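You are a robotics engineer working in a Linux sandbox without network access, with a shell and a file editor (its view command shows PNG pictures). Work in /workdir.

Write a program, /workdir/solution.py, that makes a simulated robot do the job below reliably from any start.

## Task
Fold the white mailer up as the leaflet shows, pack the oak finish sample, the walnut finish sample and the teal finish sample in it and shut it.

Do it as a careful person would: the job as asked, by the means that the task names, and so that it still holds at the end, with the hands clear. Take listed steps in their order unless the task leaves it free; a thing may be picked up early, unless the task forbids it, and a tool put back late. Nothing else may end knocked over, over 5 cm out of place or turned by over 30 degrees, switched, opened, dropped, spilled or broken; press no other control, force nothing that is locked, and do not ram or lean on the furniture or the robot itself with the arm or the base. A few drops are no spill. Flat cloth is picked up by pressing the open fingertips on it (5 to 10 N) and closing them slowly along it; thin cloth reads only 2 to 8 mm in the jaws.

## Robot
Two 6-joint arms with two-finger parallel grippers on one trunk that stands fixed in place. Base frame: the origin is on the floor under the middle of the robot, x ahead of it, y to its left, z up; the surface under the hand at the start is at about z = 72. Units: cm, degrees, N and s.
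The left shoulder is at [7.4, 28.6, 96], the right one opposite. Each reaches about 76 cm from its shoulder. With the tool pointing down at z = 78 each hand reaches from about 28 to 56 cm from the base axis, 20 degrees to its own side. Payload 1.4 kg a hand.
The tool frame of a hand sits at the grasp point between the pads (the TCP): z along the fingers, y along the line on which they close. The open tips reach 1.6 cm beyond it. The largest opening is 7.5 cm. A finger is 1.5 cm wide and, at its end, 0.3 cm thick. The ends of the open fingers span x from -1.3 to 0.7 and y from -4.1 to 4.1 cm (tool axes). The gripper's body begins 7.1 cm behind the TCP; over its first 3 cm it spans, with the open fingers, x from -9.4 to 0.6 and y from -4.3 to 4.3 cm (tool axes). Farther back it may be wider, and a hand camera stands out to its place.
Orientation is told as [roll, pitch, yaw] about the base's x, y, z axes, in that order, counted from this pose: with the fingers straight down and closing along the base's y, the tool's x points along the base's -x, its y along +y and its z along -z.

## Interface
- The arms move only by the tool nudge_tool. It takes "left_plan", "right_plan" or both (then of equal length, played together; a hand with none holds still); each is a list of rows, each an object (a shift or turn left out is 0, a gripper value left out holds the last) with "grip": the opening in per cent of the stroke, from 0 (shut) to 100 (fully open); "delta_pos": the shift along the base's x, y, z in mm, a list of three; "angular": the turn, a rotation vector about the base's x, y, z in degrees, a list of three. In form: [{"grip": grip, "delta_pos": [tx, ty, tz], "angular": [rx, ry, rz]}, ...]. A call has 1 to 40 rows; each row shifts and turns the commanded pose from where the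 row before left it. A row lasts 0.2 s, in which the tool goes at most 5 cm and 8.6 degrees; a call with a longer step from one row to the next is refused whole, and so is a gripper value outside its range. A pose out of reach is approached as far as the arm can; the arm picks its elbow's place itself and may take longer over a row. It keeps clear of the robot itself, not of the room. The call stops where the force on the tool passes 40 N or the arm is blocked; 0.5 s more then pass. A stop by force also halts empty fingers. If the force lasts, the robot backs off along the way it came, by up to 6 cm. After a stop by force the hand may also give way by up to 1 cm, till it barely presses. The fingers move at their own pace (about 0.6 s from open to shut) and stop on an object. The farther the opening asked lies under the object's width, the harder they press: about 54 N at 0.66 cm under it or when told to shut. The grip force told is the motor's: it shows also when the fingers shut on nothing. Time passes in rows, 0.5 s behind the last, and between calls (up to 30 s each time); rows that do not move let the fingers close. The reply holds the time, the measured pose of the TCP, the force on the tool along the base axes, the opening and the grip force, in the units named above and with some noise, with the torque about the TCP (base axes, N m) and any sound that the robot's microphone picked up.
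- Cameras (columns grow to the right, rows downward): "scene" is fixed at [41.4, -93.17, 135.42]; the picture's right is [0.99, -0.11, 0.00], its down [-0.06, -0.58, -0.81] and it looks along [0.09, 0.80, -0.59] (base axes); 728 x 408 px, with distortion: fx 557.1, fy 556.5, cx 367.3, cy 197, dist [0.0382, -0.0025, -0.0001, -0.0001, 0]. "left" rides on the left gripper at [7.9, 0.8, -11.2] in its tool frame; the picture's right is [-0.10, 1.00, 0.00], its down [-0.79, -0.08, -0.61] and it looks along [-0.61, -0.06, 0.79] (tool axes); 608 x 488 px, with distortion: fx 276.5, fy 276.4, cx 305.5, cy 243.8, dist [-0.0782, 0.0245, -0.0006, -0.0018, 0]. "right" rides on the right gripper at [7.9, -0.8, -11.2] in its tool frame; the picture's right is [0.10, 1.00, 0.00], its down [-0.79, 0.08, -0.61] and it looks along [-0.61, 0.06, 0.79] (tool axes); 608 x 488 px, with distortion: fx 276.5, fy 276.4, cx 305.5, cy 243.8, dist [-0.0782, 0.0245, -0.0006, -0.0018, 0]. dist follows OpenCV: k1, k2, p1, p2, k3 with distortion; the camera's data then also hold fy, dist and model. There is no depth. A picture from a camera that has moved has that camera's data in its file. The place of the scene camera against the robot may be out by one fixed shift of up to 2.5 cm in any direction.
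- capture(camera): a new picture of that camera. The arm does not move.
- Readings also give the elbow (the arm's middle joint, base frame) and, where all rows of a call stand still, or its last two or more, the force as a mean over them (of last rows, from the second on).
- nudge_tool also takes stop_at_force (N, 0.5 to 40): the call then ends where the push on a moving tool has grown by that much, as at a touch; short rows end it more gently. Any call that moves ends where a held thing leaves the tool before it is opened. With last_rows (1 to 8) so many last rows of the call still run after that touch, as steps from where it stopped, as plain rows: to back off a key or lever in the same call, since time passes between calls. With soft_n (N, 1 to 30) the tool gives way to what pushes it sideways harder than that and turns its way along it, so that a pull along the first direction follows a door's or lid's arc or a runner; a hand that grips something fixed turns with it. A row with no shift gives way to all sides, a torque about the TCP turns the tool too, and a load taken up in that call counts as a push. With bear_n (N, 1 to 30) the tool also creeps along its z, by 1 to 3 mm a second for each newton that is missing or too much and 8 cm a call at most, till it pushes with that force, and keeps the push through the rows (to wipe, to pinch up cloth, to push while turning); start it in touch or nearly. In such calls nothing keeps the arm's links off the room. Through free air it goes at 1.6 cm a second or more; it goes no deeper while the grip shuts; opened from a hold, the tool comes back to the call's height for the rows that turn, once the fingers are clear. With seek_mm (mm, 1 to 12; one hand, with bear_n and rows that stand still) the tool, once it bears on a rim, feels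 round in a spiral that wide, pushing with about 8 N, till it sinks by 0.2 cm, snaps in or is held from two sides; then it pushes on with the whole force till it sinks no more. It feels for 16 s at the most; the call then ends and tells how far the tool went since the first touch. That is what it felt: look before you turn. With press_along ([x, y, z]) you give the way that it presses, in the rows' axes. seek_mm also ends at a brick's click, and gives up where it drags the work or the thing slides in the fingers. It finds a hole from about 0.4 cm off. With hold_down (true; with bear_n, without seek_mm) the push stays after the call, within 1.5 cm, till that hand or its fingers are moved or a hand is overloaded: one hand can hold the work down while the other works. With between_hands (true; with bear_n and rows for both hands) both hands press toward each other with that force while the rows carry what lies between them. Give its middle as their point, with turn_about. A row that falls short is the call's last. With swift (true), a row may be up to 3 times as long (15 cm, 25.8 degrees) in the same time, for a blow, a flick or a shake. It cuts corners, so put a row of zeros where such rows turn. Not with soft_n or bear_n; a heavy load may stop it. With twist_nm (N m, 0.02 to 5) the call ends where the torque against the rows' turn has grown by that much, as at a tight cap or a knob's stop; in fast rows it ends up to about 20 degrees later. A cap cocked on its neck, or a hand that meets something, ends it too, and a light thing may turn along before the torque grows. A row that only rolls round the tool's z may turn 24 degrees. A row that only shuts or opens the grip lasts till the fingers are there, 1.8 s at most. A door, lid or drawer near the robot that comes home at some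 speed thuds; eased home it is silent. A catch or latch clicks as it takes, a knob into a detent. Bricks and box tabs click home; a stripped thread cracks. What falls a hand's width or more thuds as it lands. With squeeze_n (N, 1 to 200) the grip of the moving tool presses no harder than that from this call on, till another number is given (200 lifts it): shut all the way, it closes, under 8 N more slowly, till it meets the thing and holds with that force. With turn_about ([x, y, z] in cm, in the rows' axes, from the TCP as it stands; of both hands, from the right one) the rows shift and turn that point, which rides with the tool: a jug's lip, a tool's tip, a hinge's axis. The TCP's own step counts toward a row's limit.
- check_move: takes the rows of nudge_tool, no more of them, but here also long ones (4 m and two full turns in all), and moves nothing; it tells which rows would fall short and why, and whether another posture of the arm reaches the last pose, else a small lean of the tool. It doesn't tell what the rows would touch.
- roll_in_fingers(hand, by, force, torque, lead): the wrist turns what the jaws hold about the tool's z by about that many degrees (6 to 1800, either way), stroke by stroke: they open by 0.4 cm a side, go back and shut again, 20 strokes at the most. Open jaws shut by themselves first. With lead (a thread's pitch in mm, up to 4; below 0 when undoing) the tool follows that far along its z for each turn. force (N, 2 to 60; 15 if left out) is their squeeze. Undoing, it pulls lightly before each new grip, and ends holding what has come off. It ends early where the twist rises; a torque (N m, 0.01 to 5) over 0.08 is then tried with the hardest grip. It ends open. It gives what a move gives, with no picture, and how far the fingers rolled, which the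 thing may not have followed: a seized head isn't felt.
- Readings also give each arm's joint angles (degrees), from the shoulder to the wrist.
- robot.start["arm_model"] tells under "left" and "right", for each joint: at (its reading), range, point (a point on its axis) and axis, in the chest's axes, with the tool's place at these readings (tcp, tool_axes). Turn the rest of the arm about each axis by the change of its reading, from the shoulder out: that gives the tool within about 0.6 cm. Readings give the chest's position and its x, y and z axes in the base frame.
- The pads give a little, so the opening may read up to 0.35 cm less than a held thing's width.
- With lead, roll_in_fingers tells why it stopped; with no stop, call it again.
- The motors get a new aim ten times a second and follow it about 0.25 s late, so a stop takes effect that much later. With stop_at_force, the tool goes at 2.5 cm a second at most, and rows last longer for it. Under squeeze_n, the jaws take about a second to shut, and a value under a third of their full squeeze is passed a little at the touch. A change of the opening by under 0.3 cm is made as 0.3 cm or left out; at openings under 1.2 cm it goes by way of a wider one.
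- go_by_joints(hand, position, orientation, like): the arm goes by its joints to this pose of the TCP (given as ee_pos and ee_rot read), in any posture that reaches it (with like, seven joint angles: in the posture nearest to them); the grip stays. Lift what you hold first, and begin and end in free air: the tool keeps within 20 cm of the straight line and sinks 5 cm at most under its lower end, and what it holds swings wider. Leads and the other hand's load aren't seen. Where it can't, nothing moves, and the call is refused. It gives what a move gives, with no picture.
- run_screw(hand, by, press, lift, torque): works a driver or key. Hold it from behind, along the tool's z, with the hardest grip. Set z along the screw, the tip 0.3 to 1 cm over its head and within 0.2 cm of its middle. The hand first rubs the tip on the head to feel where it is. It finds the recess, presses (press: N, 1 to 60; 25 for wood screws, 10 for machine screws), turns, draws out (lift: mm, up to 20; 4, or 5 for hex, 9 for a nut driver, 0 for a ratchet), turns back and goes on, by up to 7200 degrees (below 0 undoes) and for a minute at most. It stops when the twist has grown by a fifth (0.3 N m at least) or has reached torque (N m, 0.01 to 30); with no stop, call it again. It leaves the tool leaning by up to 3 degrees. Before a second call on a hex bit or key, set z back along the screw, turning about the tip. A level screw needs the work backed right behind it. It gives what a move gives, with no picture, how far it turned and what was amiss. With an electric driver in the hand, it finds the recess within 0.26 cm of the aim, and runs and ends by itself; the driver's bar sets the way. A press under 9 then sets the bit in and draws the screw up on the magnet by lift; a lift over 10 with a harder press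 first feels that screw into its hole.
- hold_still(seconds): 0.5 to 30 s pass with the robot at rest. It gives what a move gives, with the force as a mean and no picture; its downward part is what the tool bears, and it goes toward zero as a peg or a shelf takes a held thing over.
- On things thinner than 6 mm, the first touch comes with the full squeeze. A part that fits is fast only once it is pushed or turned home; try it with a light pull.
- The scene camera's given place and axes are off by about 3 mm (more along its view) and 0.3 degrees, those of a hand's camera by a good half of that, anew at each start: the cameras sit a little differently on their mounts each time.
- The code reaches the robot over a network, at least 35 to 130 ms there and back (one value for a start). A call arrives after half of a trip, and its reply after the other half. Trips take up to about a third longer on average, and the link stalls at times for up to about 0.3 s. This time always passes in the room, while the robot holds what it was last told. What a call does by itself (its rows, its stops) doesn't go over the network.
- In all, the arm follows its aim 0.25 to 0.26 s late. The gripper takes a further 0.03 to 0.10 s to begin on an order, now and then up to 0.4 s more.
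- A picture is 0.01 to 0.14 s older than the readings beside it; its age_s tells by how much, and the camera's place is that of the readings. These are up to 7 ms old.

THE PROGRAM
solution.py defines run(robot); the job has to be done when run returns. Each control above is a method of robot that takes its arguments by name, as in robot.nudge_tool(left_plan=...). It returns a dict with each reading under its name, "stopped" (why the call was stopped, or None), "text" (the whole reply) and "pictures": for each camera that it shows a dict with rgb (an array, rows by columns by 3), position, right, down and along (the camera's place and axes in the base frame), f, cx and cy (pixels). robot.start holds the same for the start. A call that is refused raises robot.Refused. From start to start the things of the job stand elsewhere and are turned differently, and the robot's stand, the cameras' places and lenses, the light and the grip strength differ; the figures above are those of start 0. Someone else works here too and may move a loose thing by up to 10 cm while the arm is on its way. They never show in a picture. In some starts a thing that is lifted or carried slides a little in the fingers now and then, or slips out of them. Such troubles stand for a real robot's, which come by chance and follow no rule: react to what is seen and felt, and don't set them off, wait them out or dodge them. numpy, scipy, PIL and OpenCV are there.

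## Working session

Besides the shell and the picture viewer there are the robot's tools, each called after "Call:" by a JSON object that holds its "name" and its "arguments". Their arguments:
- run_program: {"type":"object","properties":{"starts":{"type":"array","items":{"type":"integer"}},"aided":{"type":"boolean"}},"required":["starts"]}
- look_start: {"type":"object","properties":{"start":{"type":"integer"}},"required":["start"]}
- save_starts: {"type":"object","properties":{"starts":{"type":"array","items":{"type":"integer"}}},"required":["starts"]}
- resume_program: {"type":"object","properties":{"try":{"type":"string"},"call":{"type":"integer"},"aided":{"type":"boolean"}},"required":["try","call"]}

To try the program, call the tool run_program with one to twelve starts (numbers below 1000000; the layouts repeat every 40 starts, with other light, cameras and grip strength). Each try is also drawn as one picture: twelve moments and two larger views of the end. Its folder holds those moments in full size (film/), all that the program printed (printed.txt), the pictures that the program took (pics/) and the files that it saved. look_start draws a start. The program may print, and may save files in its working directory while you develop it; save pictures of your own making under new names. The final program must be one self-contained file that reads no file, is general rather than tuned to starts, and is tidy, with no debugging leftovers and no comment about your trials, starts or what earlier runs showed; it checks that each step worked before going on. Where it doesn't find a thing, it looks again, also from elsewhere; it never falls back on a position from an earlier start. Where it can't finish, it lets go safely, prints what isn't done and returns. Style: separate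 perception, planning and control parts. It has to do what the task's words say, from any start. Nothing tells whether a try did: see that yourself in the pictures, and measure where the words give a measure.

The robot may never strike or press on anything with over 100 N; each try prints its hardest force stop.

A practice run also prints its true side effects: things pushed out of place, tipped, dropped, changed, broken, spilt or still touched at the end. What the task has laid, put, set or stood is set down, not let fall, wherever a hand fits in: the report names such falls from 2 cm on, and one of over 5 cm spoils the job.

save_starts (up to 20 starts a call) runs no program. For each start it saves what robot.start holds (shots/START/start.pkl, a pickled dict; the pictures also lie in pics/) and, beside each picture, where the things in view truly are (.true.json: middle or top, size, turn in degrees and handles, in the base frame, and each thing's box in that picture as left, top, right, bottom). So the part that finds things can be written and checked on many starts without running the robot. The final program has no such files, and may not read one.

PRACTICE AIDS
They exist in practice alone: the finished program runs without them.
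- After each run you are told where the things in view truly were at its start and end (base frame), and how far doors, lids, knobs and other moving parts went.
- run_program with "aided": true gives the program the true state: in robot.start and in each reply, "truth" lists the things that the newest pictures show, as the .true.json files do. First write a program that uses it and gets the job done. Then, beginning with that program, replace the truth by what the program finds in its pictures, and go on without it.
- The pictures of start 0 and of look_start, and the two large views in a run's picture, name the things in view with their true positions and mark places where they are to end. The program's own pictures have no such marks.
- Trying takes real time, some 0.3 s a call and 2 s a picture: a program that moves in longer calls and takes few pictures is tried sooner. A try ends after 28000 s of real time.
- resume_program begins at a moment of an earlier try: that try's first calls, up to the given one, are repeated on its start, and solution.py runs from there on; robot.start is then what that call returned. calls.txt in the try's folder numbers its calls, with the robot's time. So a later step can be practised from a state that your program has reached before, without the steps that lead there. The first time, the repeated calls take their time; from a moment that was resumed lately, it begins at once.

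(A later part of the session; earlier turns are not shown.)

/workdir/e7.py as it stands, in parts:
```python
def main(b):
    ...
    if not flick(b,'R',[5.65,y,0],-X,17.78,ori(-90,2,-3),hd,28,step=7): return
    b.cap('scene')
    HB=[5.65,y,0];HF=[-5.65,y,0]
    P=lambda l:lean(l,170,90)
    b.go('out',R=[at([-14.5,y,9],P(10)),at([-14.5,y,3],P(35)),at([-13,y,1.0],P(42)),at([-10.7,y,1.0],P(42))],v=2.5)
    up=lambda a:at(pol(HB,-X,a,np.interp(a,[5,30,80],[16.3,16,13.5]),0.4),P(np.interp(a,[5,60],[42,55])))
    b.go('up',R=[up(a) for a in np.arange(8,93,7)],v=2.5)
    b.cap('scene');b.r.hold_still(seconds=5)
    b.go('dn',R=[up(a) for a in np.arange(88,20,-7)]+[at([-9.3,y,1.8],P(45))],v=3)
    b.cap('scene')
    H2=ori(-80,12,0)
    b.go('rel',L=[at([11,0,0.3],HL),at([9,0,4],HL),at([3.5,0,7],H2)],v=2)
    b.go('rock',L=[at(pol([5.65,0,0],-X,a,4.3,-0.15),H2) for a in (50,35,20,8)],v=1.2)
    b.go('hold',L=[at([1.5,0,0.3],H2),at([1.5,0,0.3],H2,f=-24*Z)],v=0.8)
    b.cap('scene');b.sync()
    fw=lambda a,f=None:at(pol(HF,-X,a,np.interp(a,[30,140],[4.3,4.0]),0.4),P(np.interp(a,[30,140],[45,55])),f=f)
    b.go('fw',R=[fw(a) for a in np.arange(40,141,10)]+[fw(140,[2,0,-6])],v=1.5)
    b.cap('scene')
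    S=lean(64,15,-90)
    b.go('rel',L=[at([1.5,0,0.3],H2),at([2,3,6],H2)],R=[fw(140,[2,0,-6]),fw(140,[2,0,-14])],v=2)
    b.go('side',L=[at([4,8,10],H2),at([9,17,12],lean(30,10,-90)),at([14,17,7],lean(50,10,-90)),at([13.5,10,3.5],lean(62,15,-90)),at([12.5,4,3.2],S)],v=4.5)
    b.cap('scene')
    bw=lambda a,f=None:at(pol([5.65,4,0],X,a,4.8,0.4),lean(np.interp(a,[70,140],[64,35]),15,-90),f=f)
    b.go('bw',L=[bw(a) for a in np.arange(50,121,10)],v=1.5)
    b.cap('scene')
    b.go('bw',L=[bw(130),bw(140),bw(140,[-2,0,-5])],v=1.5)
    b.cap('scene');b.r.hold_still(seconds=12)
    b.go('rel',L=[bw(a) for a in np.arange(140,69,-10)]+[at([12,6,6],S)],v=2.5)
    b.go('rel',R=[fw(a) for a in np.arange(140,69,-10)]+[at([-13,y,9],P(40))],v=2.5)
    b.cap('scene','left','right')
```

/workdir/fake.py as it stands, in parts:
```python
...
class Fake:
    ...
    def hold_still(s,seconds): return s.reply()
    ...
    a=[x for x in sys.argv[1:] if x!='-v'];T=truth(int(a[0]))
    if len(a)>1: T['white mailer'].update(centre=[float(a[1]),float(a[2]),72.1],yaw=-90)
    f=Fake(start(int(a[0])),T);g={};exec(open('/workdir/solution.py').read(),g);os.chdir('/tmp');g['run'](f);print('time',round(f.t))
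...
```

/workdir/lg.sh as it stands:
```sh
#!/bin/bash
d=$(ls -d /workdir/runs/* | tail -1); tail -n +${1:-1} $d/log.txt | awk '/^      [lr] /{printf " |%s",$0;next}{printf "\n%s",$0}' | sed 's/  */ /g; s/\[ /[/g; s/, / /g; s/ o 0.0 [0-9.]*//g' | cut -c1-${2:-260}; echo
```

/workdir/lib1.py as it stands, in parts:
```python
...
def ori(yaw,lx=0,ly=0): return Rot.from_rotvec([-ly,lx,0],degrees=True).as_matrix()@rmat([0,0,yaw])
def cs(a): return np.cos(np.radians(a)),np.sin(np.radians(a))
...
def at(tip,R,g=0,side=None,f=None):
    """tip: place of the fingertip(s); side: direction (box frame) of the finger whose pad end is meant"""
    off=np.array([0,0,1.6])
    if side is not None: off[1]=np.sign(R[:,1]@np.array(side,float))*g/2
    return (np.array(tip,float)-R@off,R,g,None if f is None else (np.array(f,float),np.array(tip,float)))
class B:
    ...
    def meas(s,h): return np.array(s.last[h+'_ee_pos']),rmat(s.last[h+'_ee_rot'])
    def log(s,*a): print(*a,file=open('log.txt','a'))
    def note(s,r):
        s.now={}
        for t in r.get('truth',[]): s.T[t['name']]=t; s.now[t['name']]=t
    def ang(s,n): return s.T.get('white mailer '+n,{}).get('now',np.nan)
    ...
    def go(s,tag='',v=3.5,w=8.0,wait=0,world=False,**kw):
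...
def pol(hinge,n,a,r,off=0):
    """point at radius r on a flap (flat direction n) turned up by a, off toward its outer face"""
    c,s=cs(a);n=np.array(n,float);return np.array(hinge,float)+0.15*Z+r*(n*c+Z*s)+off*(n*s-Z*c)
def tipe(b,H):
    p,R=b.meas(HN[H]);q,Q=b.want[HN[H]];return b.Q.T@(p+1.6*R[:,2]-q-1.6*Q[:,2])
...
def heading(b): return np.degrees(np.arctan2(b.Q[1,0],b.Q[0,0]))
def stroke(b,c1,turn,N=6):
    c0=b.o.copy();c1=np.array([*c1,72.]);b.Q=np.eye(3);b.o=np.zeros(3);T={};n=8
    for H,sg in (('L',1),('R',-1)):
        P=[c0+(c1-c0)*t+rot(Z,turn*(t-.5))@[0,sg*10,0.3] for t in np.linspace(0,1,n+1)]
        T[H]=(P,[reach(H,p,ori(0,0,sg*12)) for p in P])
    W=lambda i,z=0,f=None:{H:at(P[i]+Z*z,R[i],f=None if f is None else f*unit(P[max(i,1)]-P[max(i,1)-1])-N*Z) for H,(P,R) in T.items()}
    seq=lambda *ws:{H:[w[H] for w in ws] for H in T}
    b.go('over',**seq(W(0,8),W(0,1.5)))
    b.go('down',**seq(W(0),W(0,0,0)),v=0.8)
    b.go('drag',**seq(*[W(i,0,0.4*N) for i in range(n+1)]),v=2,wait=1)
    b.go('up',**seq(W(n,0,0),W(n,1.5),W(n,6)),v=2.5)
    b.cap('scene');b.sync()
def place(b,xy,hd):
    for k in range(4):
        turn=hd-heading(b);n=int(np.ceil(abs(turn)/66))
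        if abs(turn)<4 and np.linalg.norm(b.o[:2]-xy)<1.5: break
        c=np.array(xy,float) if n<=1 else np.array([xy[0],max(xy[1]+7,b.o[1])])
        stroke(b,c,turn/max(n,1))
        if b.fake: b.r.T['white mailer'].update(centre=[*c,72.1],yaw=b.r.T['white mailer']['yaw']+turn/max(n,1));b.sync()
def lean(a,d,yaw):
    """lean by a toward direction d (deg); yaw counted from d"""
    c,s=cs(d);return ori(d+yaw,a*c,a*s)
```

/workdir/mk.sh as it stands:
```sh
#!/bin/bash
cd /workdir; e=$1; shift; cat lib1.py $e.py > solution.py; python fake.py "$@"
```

View /workdir/tmp/z.png

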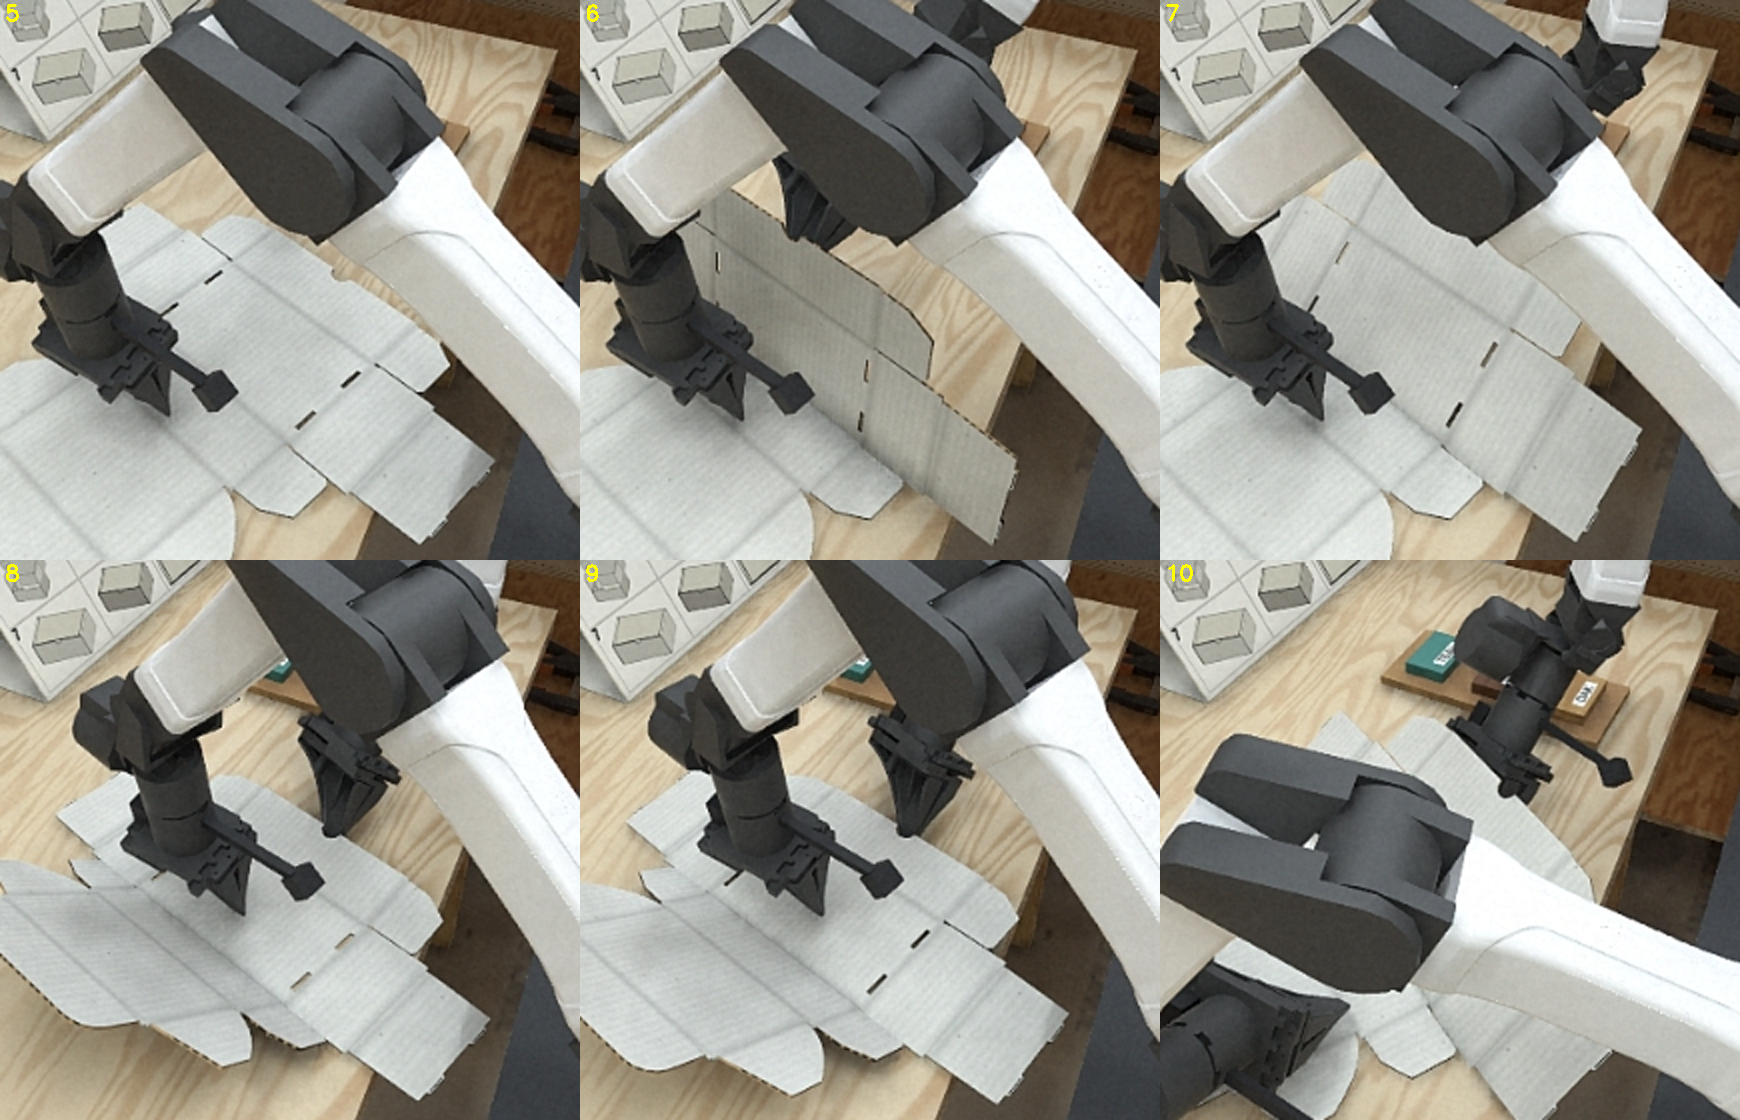

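```bash
cd /workdir && python - <<'E'
s=open('lib1.py').read()
s=s.replace("""    b.go('up',**seq(W(n,0,0),W(n,1.5),W(n,6)),v=2.5)
""","""    goal={H:T[H][0][n].copy() for H in T}
    for k in range(3):
        e={H:(goal[H]-T[H][0][n]-tipe(b,H))*[1,1,0] for H in T}
        if max(map(np.linalg.norm,e.values()))<0.4: break
        for H in T: T[H][0][n]+=e[H]*1.2
        b.go('fix',**seq(W(n,0,0.4*N)),v=1,wait=1)
    for H in T: T[H][0][n]=goal[H]
    b.go('up',**seq(W(n,0,0),W(n,1.5),W(n,6)),v=2.5)
""").replace("def stroke(b,c1,turn,N=6)","def stroke(b,c1,turn,N=4.5)").replace("[0,sg*10,0.3]","[0,sg*11,0.3]").replace("if abs(turn)<4 and","if abs(turn)<7 and")
open('lib1.py','w').write(s)
s=open('e7.py').read()
s=s.replace("y=0\n","y=-3.5\n").replace("11,0,","11,-2,").replace("(11,0)","(11,-2)").replace("[9,0,4]","[9,-1,4]")
s=s.replace("at([-9.3,y,1.8],P(45))","at([-9.8,y,2.2],P(45),f=[1,0,2])")
s=s.replace("""fw=lambda a,f=None:at(pol(HF,-X,a,np.interp(a,[30,140],[4.3,4.0]),0.4),P(np.interp(a,[30,140],[45,55])),f=f)""","""def fw(a,f=None):
        c,s=cs(a);return at(pol(HF,-X,a,np.interp(a,[30,140],[4.6,4.0]),0.4),P(np.interp(a,[30,140],[45,55])),f=[4*s,0,4*c] if f is None else f)""")
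s=s.replace("[fw(a) for a in np.arange(140,69,-10)]","[fw(a,[0,0,0]) for a in np.arange(140,69,-10)]")
s=s.replace("    b.go('fw',R=[fw(a) for a in np.arange(40,141,10)]+[fw(140,[2,0,-6])],v=1.5)","    b.go('fw',R=[fw(a) for a in np.arange(40,81,10)],v=1.5)\n    b.go('fw',R=[fw(a) for a in np.arange(90,141,10)]+[fw(140,[3,0,-7])],v=1.5)")
s=s.replace("bw=lambda a,f=None:at(pol([5.65,4,0],X,a,4.8,0.4),lean(np.interp(a,[70,140],[64,35]),15,-90),f=f)","def bw(a,F=4):\n        c,s=cs(a);return at(pol([5.65,4,0],X,a,4.6,0.4),lean(np.interp(a,[70,140],[64,35]),15,-90),f=[-F*s,0,F*c])")
s=s.replace("bw(140,[-2,0,-5])","bw(140,7)").replace("[bw(a) for a in np.arange(140,69,-10)]","[bw(a,0) for a in np.arange(140,69,-10)]")
open('e7.py','w').write(s)
E
./mk.sh e7 21
```

```text
time 62
```

Call:
{"name": "run_program", "arguments": {"starts": [21], "aided": true}}

```text
start 21: the program ran to its end; ended at 62 s after 45 calls; force stops 0; side effects: sample mailer back is still touched; picture: runs/027_start21/film.png
truly, at the start (base frame, cm): white mailer middle [40.7, 5.3, 72.1], turned -67.0 degrees; oak finish sample middle [36.9, -24.5, 74.2], turned -94.0 degrees; white mailer inside top [41.0, 5.5, 72.3], turned -67.0 degrees; walnut finish sample middle [45.8, -25.0, 74.2], turned -94.0 degrees; teal finish sample middle [54.8, -25.6, 74.2], turned -94.0 degrees; white mailer front wall middle [32.5, 1.8, 72.1], turned to 0.0 degrees (shut 90.0, open 0.0); white mailer left front ear middle [27.9, 12.9, 72.1], turned to -0.0 degrees (shut 90.0, open 0.0); sample board middle [45.8, -25.0, 72.7], turned -94.0 degrees; white mailer right front ear middle [37.3, -9.2, 72.1], turned to -0.0 degrees (shut 90.0, open 0.0); white mailer left outer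 wall middle [35.5, 17.3, 72.1], turned to -0.0 degrees (shut 90.0, open 0.0); white mailer right inner wall middle [48.6, -13.3, 72.1], turned to 0.0 degrees (shut 90.0, open 0.0); white mailer left wall top middle [34.1, 20.6, 72.1], turned to 0.0 degrees (shut 90.0, open 0.0); white mailer right wall top middle [47.2, -10.0, 72.1], turned to 0.0 degrees (shut 90.0, open 0.0); white mailer right outer wall middle [45.8, -6.7, 72.1], turned to -0.0 degrees (shut 90.0, open 0.0); white mailer left inner wall middle [32.7, 23.9, 72.1], turned to 0.0 degrees (shut 90.0, open 0.0); white mailer back wall middle [48.9, 8.8, 72.1], turned to -0.0 degrees (shut 90.0, open 0.0)
truly, at the end (base frame, cm): white mailer middle [40.7, 11.0, 72.2], turned -15.0 degrees; oak finish sample middle [36.9, -24.5, 74.2], turned -94.0 degrees; white mailer inside top [40.8, 11.4, 72.3], turned -15.0 degrees; walnut finish sample middle [45.8, -25.0, 74.2], turned -94.0 degrees; teal finish sample middle [54.8, -25.6, 74.2], turned -94.0 degrees; white mailer back wall middle [43.0, 19.6, 72.1], turned to -0.0 degrees (shut 90.0, open 0.0); white mailer lid middle [45.2, 28.1, 72.2], turned to 0.2 degrees (shut 90.0, open 0.0); white mailer front wall middle [38.4, 2.4, 72.2], turned to 0.3 degrees (shut 90.0, open 0.0); white mailer right back ear middle [54.5, 16.4, 72.2], turned to 0.1 degrees (shut 90.0, open 0.0); white mailer right lid wing middle [55.9, 25.2, 72.2], turned to 0.1 degrees (shut 90.0, open 0.0); white mailer right front ear middle [50.1, -0.5, 72.2], turned to -0.0 degrees (shut 90.0, open 0.0); white mailer left back ear middle [31.3, 22.5, 72.2], turned to 0.0 degrees (shut 90.0, open 0.0); white mailer left lid wing middle [34.5, 30.9, 72.2], turned to 0.1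 degrees (shut 90.0, open 0.0); white mailer tuck flap middle [47.3, 36.1, 72.2], turned to 0.0 degrees (shut 90.0, open 0.0); white mailer right outer wall middle [53.4, 7.6, 72.2], turned to 0.0 degrees (shut 90.0, open 0.0); white mailer left front ear middle [26.9, 5.6, 72.2], turned to 0.2 degrees (shut 90.0, open 0.0)
truly, parts that move: white mailer front wall turns from 90 (shut) to 0 (open) degrees: 0 at the start, 0 to 0.6 on the way, 0.3 at the end; white mailer left front ear turns from 90 (shut) to 0 (open) degrees: -0 at the start, -0.1 to 0.2 on the way, 0.2 at the end; white mailer right front ear turns from 90 (shut) to 0 (open) degrees: -0 at the start, -0 to 0.1 on the way, -0 at the end; white mailer left outer wall turns from 90 (shut) to 0 (open) degrees: -0 at the start, -0 to -0 on the way, 0 at the end; white mailer right inner wall turns from 90 (shut) to 0 (open) degrees: 0 at the start, 0 to 0 on the way, 0 at the end; white mailer left wall top turns from 90 (shut) to 0 (open) degrees: 0 at the start, 0 to 0 on the way, 0 at the end; white mailer right wall top turns from 90 (shut) to 0 (open) degrees: 0 at the start, 0 to 0 on the way, 0 at the end; white mailer right outer wall turns from 90 (shut) to 0 (open) degrees: -0 at the start, -0 to -0 on the way, 0 at the end
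```

```bash
cd /workdir && ./lg.sh 1 200
```

```text
shut t 1.2 M[0. 0. 0.1] -67 t0 | l [-13.5 3.2 22.5] e [-0. -0. -0.] F [0.2 0.1 -1.1] | r [-19.1 -22.7 22.6] e [0. -0. 0.] F [0.3 0.4 -0.3]
over t 3.8 M[40.7 5.3 72.1] -67 t0 | l [46.3 15.1 74.2] e [0.3 0.1 0.4] F [-0.6 0.4 0.7] | r [36. -4.3 74.1] e [0.5 0.1 0.3] F [-0.6 -0.8 0.9]
down t 5.3 M[40.7 5.3 72.1] -67 t0 | l [46.1 15.1 72.3] e [0.1 0.1 0. ] F [-1.8 0.4 4.6] | r [35.7 -4.3 72.4] e [0.3 0. 0.1] F [1.4 -0.3 4.5]
drag t 7.9 M[41. 8.9 72.1] -36 t0 | l [36.7 20.4 72.3] e [0.9 -0.3 0. ] F [2.4 -0.1 4.3] | r [46. 0.9 72.5] e [-0.2 -0.4 0.2] F [-1.8 -2.3 5.0]
fix t 9.1 M[40.8 9.3 72.1] -33 t0 | l [35.4 20.7 72.3] e [0.8 -0.3 0. ] F [2.5 -0.7 2.9] | r [46.6 1.6 72.5] e [0.1 -0.2 0.2] F [-2.2 -1.4 4.2]
fix t 10.2 M[40.8 9.3 72.1] -32 t0 | l [35.4 20.8 72.3] e [0.4 -0.3 0. ] F [0.7 -0.7 3.3] | r [46.6 1.7 72.6] e [0.5 0.2 0.3] F [0.6 0.2 4.8]
fix t 11.2 M[40.8 9.3 72.1] -32 t0 | l [35.5 20.8 72.4] e [0. -0.2 0.1] F [0.6 -1.0 3.7] | r [46.6 1.7 72.6] e [0.9 0.6 0.3] F [-1.6 -1.1 4.6]
up t 12.8 M[40.8 9.3 72.1] -32 t0 | l [35.6 20.8 77.9] e [-0.1 0.1 -0.4] F [1.0 0.7 0.1] | r [46.3 1.2 77.7] e [0.1 -0.1 -0.6] F [-1.7 -0.8 0.0]
 pic 0 scene M[40.8 9.3 72.1] -32 t0 
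over t 14.6 M[40.8 9.3 72.1] -32 t0 | l [42.8 20.1 74.1] e [-0.1 -0. 0.3] F [0.6 0.5 0.2] | r [39. -1.4 74. ] e [0.3 0.1 0.2] F [-1.2 -0.3 0.1]
down t 16.2 M[40.8 9.3 72.1] -32 t0 | l [42.8 20.2 72.3] e [-0.1 0.1 0. ] F [0.2 0.8 5.5] | r [39. -1.5 72.4] e [0.3 -0. 0.1] F [1.0 0.3 5.7]
drag t 18.9 M[40.7 10.5 72.2] -23 t0 | l [40.1 21.7 72.3] e [1.2 -0.1 0. ] F [3.1 -1.1 3.3] | r [42. -0.2 72.4] e [-1.1 -0.4 0.1] F [-2.5 -1.8 4.4]
fix t 20.1 M[40.7 10.8 72.2] -19 t0 | l [38.8 21.9 72.3] e [1.3 -0.1 0. ] F [2.3 -0.1 5.1] | r [43.6 0.4 72.4] e [-0.9 -0.3 0.1] F [-2.8 -1.4 4.6]
fix t 21.2 M[40.7 10.9 72.1] -18 t0 | l [38.6 21.9 72.3] e [1. 0.1 0. ] F [1.1 0.2 5.4] | r [43.7 0.5 72.4] e [-0.2 0.1 0.1] F [-0.8 1.0 5.2]
fix t 22.2 M[40.7 10.9 72.1] -18 t0 | l [38.6 21.8 72.3] e [0.6 0. 0. ] F [1.5 0.0 5.8] | r [43.6 0.5 72.5] e [0.4 0.4 0.2] F [-0.8 1.5 4.3]
up t 23.9 M[40.7 10.8 72.2] -18 t0 | l [38.8 21.9 78.1] e [-0.1 0.1 -0.2] F [-0.7 0.2 0.5] | r [43.2 0.2 78.1] e [0.1 0. -0.2] F [0.2 -0.5 -0.6]
 pic 1 scene M[40.7 10.8 72.2] -18 t0 
over t 25.4 M[40.7 10.8 72.2] -18 t0 | l [41.7 21.7 74.1] e [0.2 -0.1 0.3] F [-0.3 0.3 -0.3] | r [40.1 0. 74. ] e [0.2 0.2 0.2] F [1.0 0.0 0.4]
down t 27.1 M[40.7 10.8 72.2] -18 t0 | l [41.5 21.8 72.3] e [0. 0. 0.] F [-1.1 1.2 5.6] | r [40.1 -0.1 72.4] e [0.2 0.1 0.1] F [-0.7 0.3 3.2]
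drag t 29.7 M[40.7 10.8 72.2] -18 t0 | l [41.2 21.8 72.3] e [1. -0.2 -0. ] F [2.3 -0.2 5.2] | r [40.7 -0.3 72.4] e [-1.1 -0.3 0.1] F [-3.3 0.1 3.8]
fix t 31.0 M[40.7 11. 72.2] -15 t0 | l [40.3 22. 72.3] e [1.3 -0.2 0. ] F [2.7 -0.2 3.9] | r [41.9 0.1 72.4] e [-1.1 -0.4 0.1] F [-4.4 -0.8 5.5]
up t 32.8 M[40.7 11. 72.2] -15 t0 | l [39.9 22. 78.1] e [-0.3 0. -0.2] F [0.1 -1.1 -0.9] | r [41.7 0.3 78.1] e [-0.1 0.2 -0.2] F [1.7 0.2 0.5]
 pic 2 scene M[40.7 11. 72.2] -15 t0 
park t 34.0 M[0. 0. 0.2] -15 t0 | l [11. -1.8 7.9] e [0. 0.2 -0.1] F [-2.6 1.2 -0.2] | r [-13.8 -3.5 7.9] e [0.2 0. -0.1] F [1.5 1.3 -0.3]
hold0 t 35.2 M[0. 0. 0.2] -15 t0 | l [11.1 -2.2 1.8] e [0.1 -0.2 -0. ] F [-2.1 -0.6 0.6]
hold t 37.7 M[0. 0. 0.2] -15 t0 | l [11.3 -2. 0.3] e [0.3 0. -0. ] F [-1.3 0.2 20.5]
 pic 3 scene M[0. 0. 0.2] -15 t0 
over t 39.0 M[0. 0. 0.2] -15 t0 | r [-13.3 -3.8 1.5] e [0.3 -0.3 0.2] F [-0.6 -0.1 0.6]
down t 40.3 M[0. 0. 0.2] -15 t0 | r [-13.3 -3.9 0.1] e [0.3 -0.4 0.6] F [1.0 0.7 4.8]
push t 41.9 M[0. 0. 0.2] -15 t0 | l [11.1 -2. 0.3] e [0.1 0. 0. ] F [0.3 1.3 20.3] | r [-11.4 -3.8 0.1] e [1. -0.3 0.1] F [-3.2 -6.3 2.2]
rise t 43.6 M[0. 0. 0.2] -15 t0 fw=1 | r [-7.2 -4. 8.5] e [3.1 -0.5 0.2] F [-2.7 -1.5 0.1]
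ease t 44.9 M[0. 0. 0.2] -15 t0 fw=1 | l [11.2 -2. 0.3] e [0.2 0. 0. ] F [-1.5 0.2 19.2] | r [-11.4 -3.4 8.6] e [-1.1 0.1 0.3] F [0.5 -0.5 0.4]
RES 0 -2.65
back t 46.0 M[0. 0. 0.2] -15 t0 fw=1 | r [-13.8 -3.4 4.7] e [-0.1 0.1 -0.3] F [2.3 1.0 -1.2]
over t 47.0 M[0. 0. 0.2] -15 t0 fw=1 | r [-13.5 -3.7 1.5] e [0. -0.2 0.2] F [0.9 0.5 0.8]
down t 48.3 M[0. 0. 0.2] -15 t0 fw=1 | r [-13.4 -3.7 0.1] e [0.1 -0.2 0.6] F [0.5 -0.1 2.7]
push t 50.0 M[0. 0. 0.2] -15 t0 fw=1 | l [11.1 -1.9 0.3] e [0.1 0.1 0. ] F [0.4 1.7 19.3] | r [-11.4 -3.7 0.1] e [1. -0.2 0.1] F [-1.5 -5.6 2.9]
rise t 51.6 M[0. 0. 0.2] -15 t0 fw=0 | r [-7.1 -3.9 8.8] e [3.2 -0.4 0.5] F [0.2 -1.2 0.2]
ease t 53.2 M[0. 0. 0.2] -15 t0 fw=0 | l [11.3 -2. 0.3] e [0.3 0. 0. ] F [0.7 1.5 20.0] | r [-11.4 -3.3 8.7] e [-1.1 0.2 0.4] F [1.2 0.8 0.2]
RES 1 -2.62
back t 54.2 M[0. 0. 0.2] -15 t0 fw=0 | r [-13.5 -3.5 4.7] e [0.2 -0. -0.3] F [2.3 1.2 -0.8]
over t 55.3 M[0. 0. 0.2] -15 t0 fw=0 | r [-13.3 -3.6 1.4] e [0.3 -0.1 0.1] F [0.0 0.8 0.7]
down t 56.5 M[0. 0. 0.2] -15 t0 fw=0 | r [-13.3 -3.6 0.1] e [0.3 -0.1 0.6] F [-1.2 -1.5 2.7]
push t 58.1 M[0. 0. 0.2] -15 t0 fw=0 | l [11.1 -2. 0.3] e [0.1 0. 0. ] F [-0.3 2.5 19.7] | r [-11.4 -3.6 0.1] e [1. -0.1 0.1] F [-2.4 -4.3 2.5]
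rise t 59.8 M[0. 0. 0.2] -15 t0 | r [-7.4 -3.9 8.4] e [2.9 -0.4 0. ] F [-3.6 -1.6 -0.9]
ease t 61.0 M[0. 0. 0.2] -15 t0 | l [11.2 -1.9 0.3] e [0.2 0.1 -0. ] F [-1.6 0.0 20.7] | r [-11.4 -3.3 8.7] e [-1.1 0.2 0.3] F [2.3 1.6 -0.6]
RES 2 -2.58
back t 62.0 M[0. 0. 0.2] -15 t0 | r [-13.7 -3.5 4.5] e [-0. 0. -0.5] F [1.1 1.2 -0.4]
```

```bash
cd /workdir && grep -n "" runs/027_start21/calls.txt | sed -n 24,32p | cut -c1-80; cat > e5.py <<'E'
def trial(b,name,hinge,n,L,P,g,F,dn,h,v,lab):
    n=np.array(n,float);t=0.25 if g==0 else 0
    A=lambda r,z,f=None:at(np.array(hinge,float)+n*(r+t)+Z*z,P,g,n,f)
    H=lambda:'%.2f'%(L*cs(b.ang(name)+b.ang('front wall')*.36)[1])
    def st(tip):
        p,R=b.meas('right');q,Q=b.want['right'];off=Q.T@(b.o+b.Q@tip-q);m=b.Q.T@(p+R@off-b.o)-hinge
        return '(r%.2f z%.2f)'%(m@n-t-L,m[2])
    b.go('down',R=[A(L+1,2.0),A(L+1,-0.5)],v=0.8);o=[st(np.array(hinge)+n*(L+1+t)-0.5*Z)]
    b.go('push',R=A(L,0,-F*n-dn*Z),v=1.0);o.append(st(np.array(hinge)+n*(L+t)))
    b.go('rise',R=A(L,h,-F*n+Z),v=v);o+=[st(np.array(hinge)+n*(L+t)+h*Z),H()]
    for k in range(2):
        if b.ang(name)>1: b.note(b.r.hold_still(seconds=2));o.append(H())
    b.go('back',R=[A(L,0.8,-F*n/2),A(L+1,1.2),A(L+1,2)])
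    b.log('RES',lab,*o)
def main(b):
    for g,yaw,lx,ly in [(0,-90,2,0),(0,-90,2,-8),(0,-90,2,8),(0,-90,-6,-4),(0,-90,9,-4),(0,-115,2,0),(0,-115,8,0),(0,-140,2,0),(0,-140,8,0),(0,-140,-6,0),(0,-65,2,-5),(7.5,-90,-15,0),(7.5,-90,-15,-8),(7.5,-90,-25,-4),(7.5,-110,-20,5),(0,0,-30,0),(0,80,2,5),(0,80,2,-3)]:
        P=ori(yaw,lx,ly)
        b.go('over',R=at([-13.4,-3.5,3],P,g,[-1,0,0]))
        trial(b,'back wall',np.array([5.65,-3.5,0]),[-1,0,0],17.78,P,g,5.5,4,2.4,1.5,(g,yaw,lx,ly))
E
python - <<'E'
s=open('/workdir/fake.py').read()
s=s.replace("centre=[float(a[1]),float(a[2]),72.1],yaw=-90)","centre=[float(a[1]),float(a[2]),72.1],yaw=-90+(float(a[3]) if len(a)>3 else 0))")
open('/workdir/fake.py','w').write(s)
E
./mk.sh e5 21 40.7 11 75 | cut -c1-150 | head -20
```

```text
24:24 34.0 s nudge_tool
25:25 35.2 s nudge_tool
26:26 37.7 s nudge_tool
27:27 37.8 s capture
28:28 39.0 s nudge_tool
29:29 40.3 s nudge_tool
30:30 41.9 s nudge_tool
31:31 43.6 s nudge_tool
32:32 44.9 s nudge_tool
!! over ik0.0 arms 1.5 f2 cam plat 14.1 cam low 10.8 root r[34 57 69 55 91 49] lim20
!! push ik0.0 arms 0.9 root fore plat 14.8 cam low 7.7 root r[36 63 66 47 88 52] lim38
!! rise ik0.0 arms 0.5 m5 fore plat 15.4 cam low 8.7 root r[36 59 65 51 87 51] lim37
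!! back ik0.0 arms 1.3 root fore plat 14.6 cam low 9.1 root r[34 58 70 54 91 49] lim34
!! over ik0.0 arms 0.6 root fore plat 13.0 cam low 10.3 root r[37 52 79 46 98 52] lim34
!! down ik0.0 arms 0.5 root fore plat 12.6 cam low 7.7 root r[37 56 80 41 98 52] lim43
!! push ik0.0 arms 0.0 root fore plat 12.8 cam low 7.5 root r[39 57 76 38 94 54] lim48
!! rise ik0.0 arms 0.0 root fore plat 13.5 cam low 8.7 root r[39 53 75 41 94 54] lim47
!! back ik0.0 arms 0.0 root fore plat 12.9 cam low 9.0 root r[37 53 79 44 98 52] lim44
!! push ik0.0 arms 0.6 root fore plat 16.0 cam low 6.9 root r[37 74 44 65 89 52] lim21
!! rise ik0.0 arms 0.6 root fore plat 16.6 cam low 8.0 root r[37 70 43 69 89 52] lim19
!! back ik0.0 arms 0.9 root fore plat 15.9 cam low 8.1 root r[35 69 50 71 93 50] lim17
!! rise ik0.0 arms 1.0 m5 fore plat 16.9 cam low 8.8 root r[35 55 72 47 87 75] lim41
!! over ik0.0 arms 1.3 m5 fore plat 16.4 cam low 10.5 root r[35 58 68 61 95 75] lim27
!! down ik0.0 arms 1.4 m5 fore plat 16.4 cam low 7.5 root r[35 62 69 56 95 75] lim28
!! push ik0.0 arms 0.7 root fore plat 16.5 cam low 7.6 root r[37 64 64 53 92 77] lim33
!! rise ik0.0 arms 0.4 m5 fore plat 17.3 cam low 8.9 root r[37 60 63 57 91 77] lim31
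!! back ik0.0 arms 1.1 root fore plat 16.4 cam low 8.9 root r[35 59 68 59 95 75] lim29
!! rise ik0.0 arms 1.3 m5 fore plat 20.1 cam low 8.8 root r[ 35  50  80  43  87 100] lim18
!! over ik0.0 arms 1.4 m5 fore plat 19.6 cam low 10.6 root r[ 35  53  76  57  95 100] lim18
```

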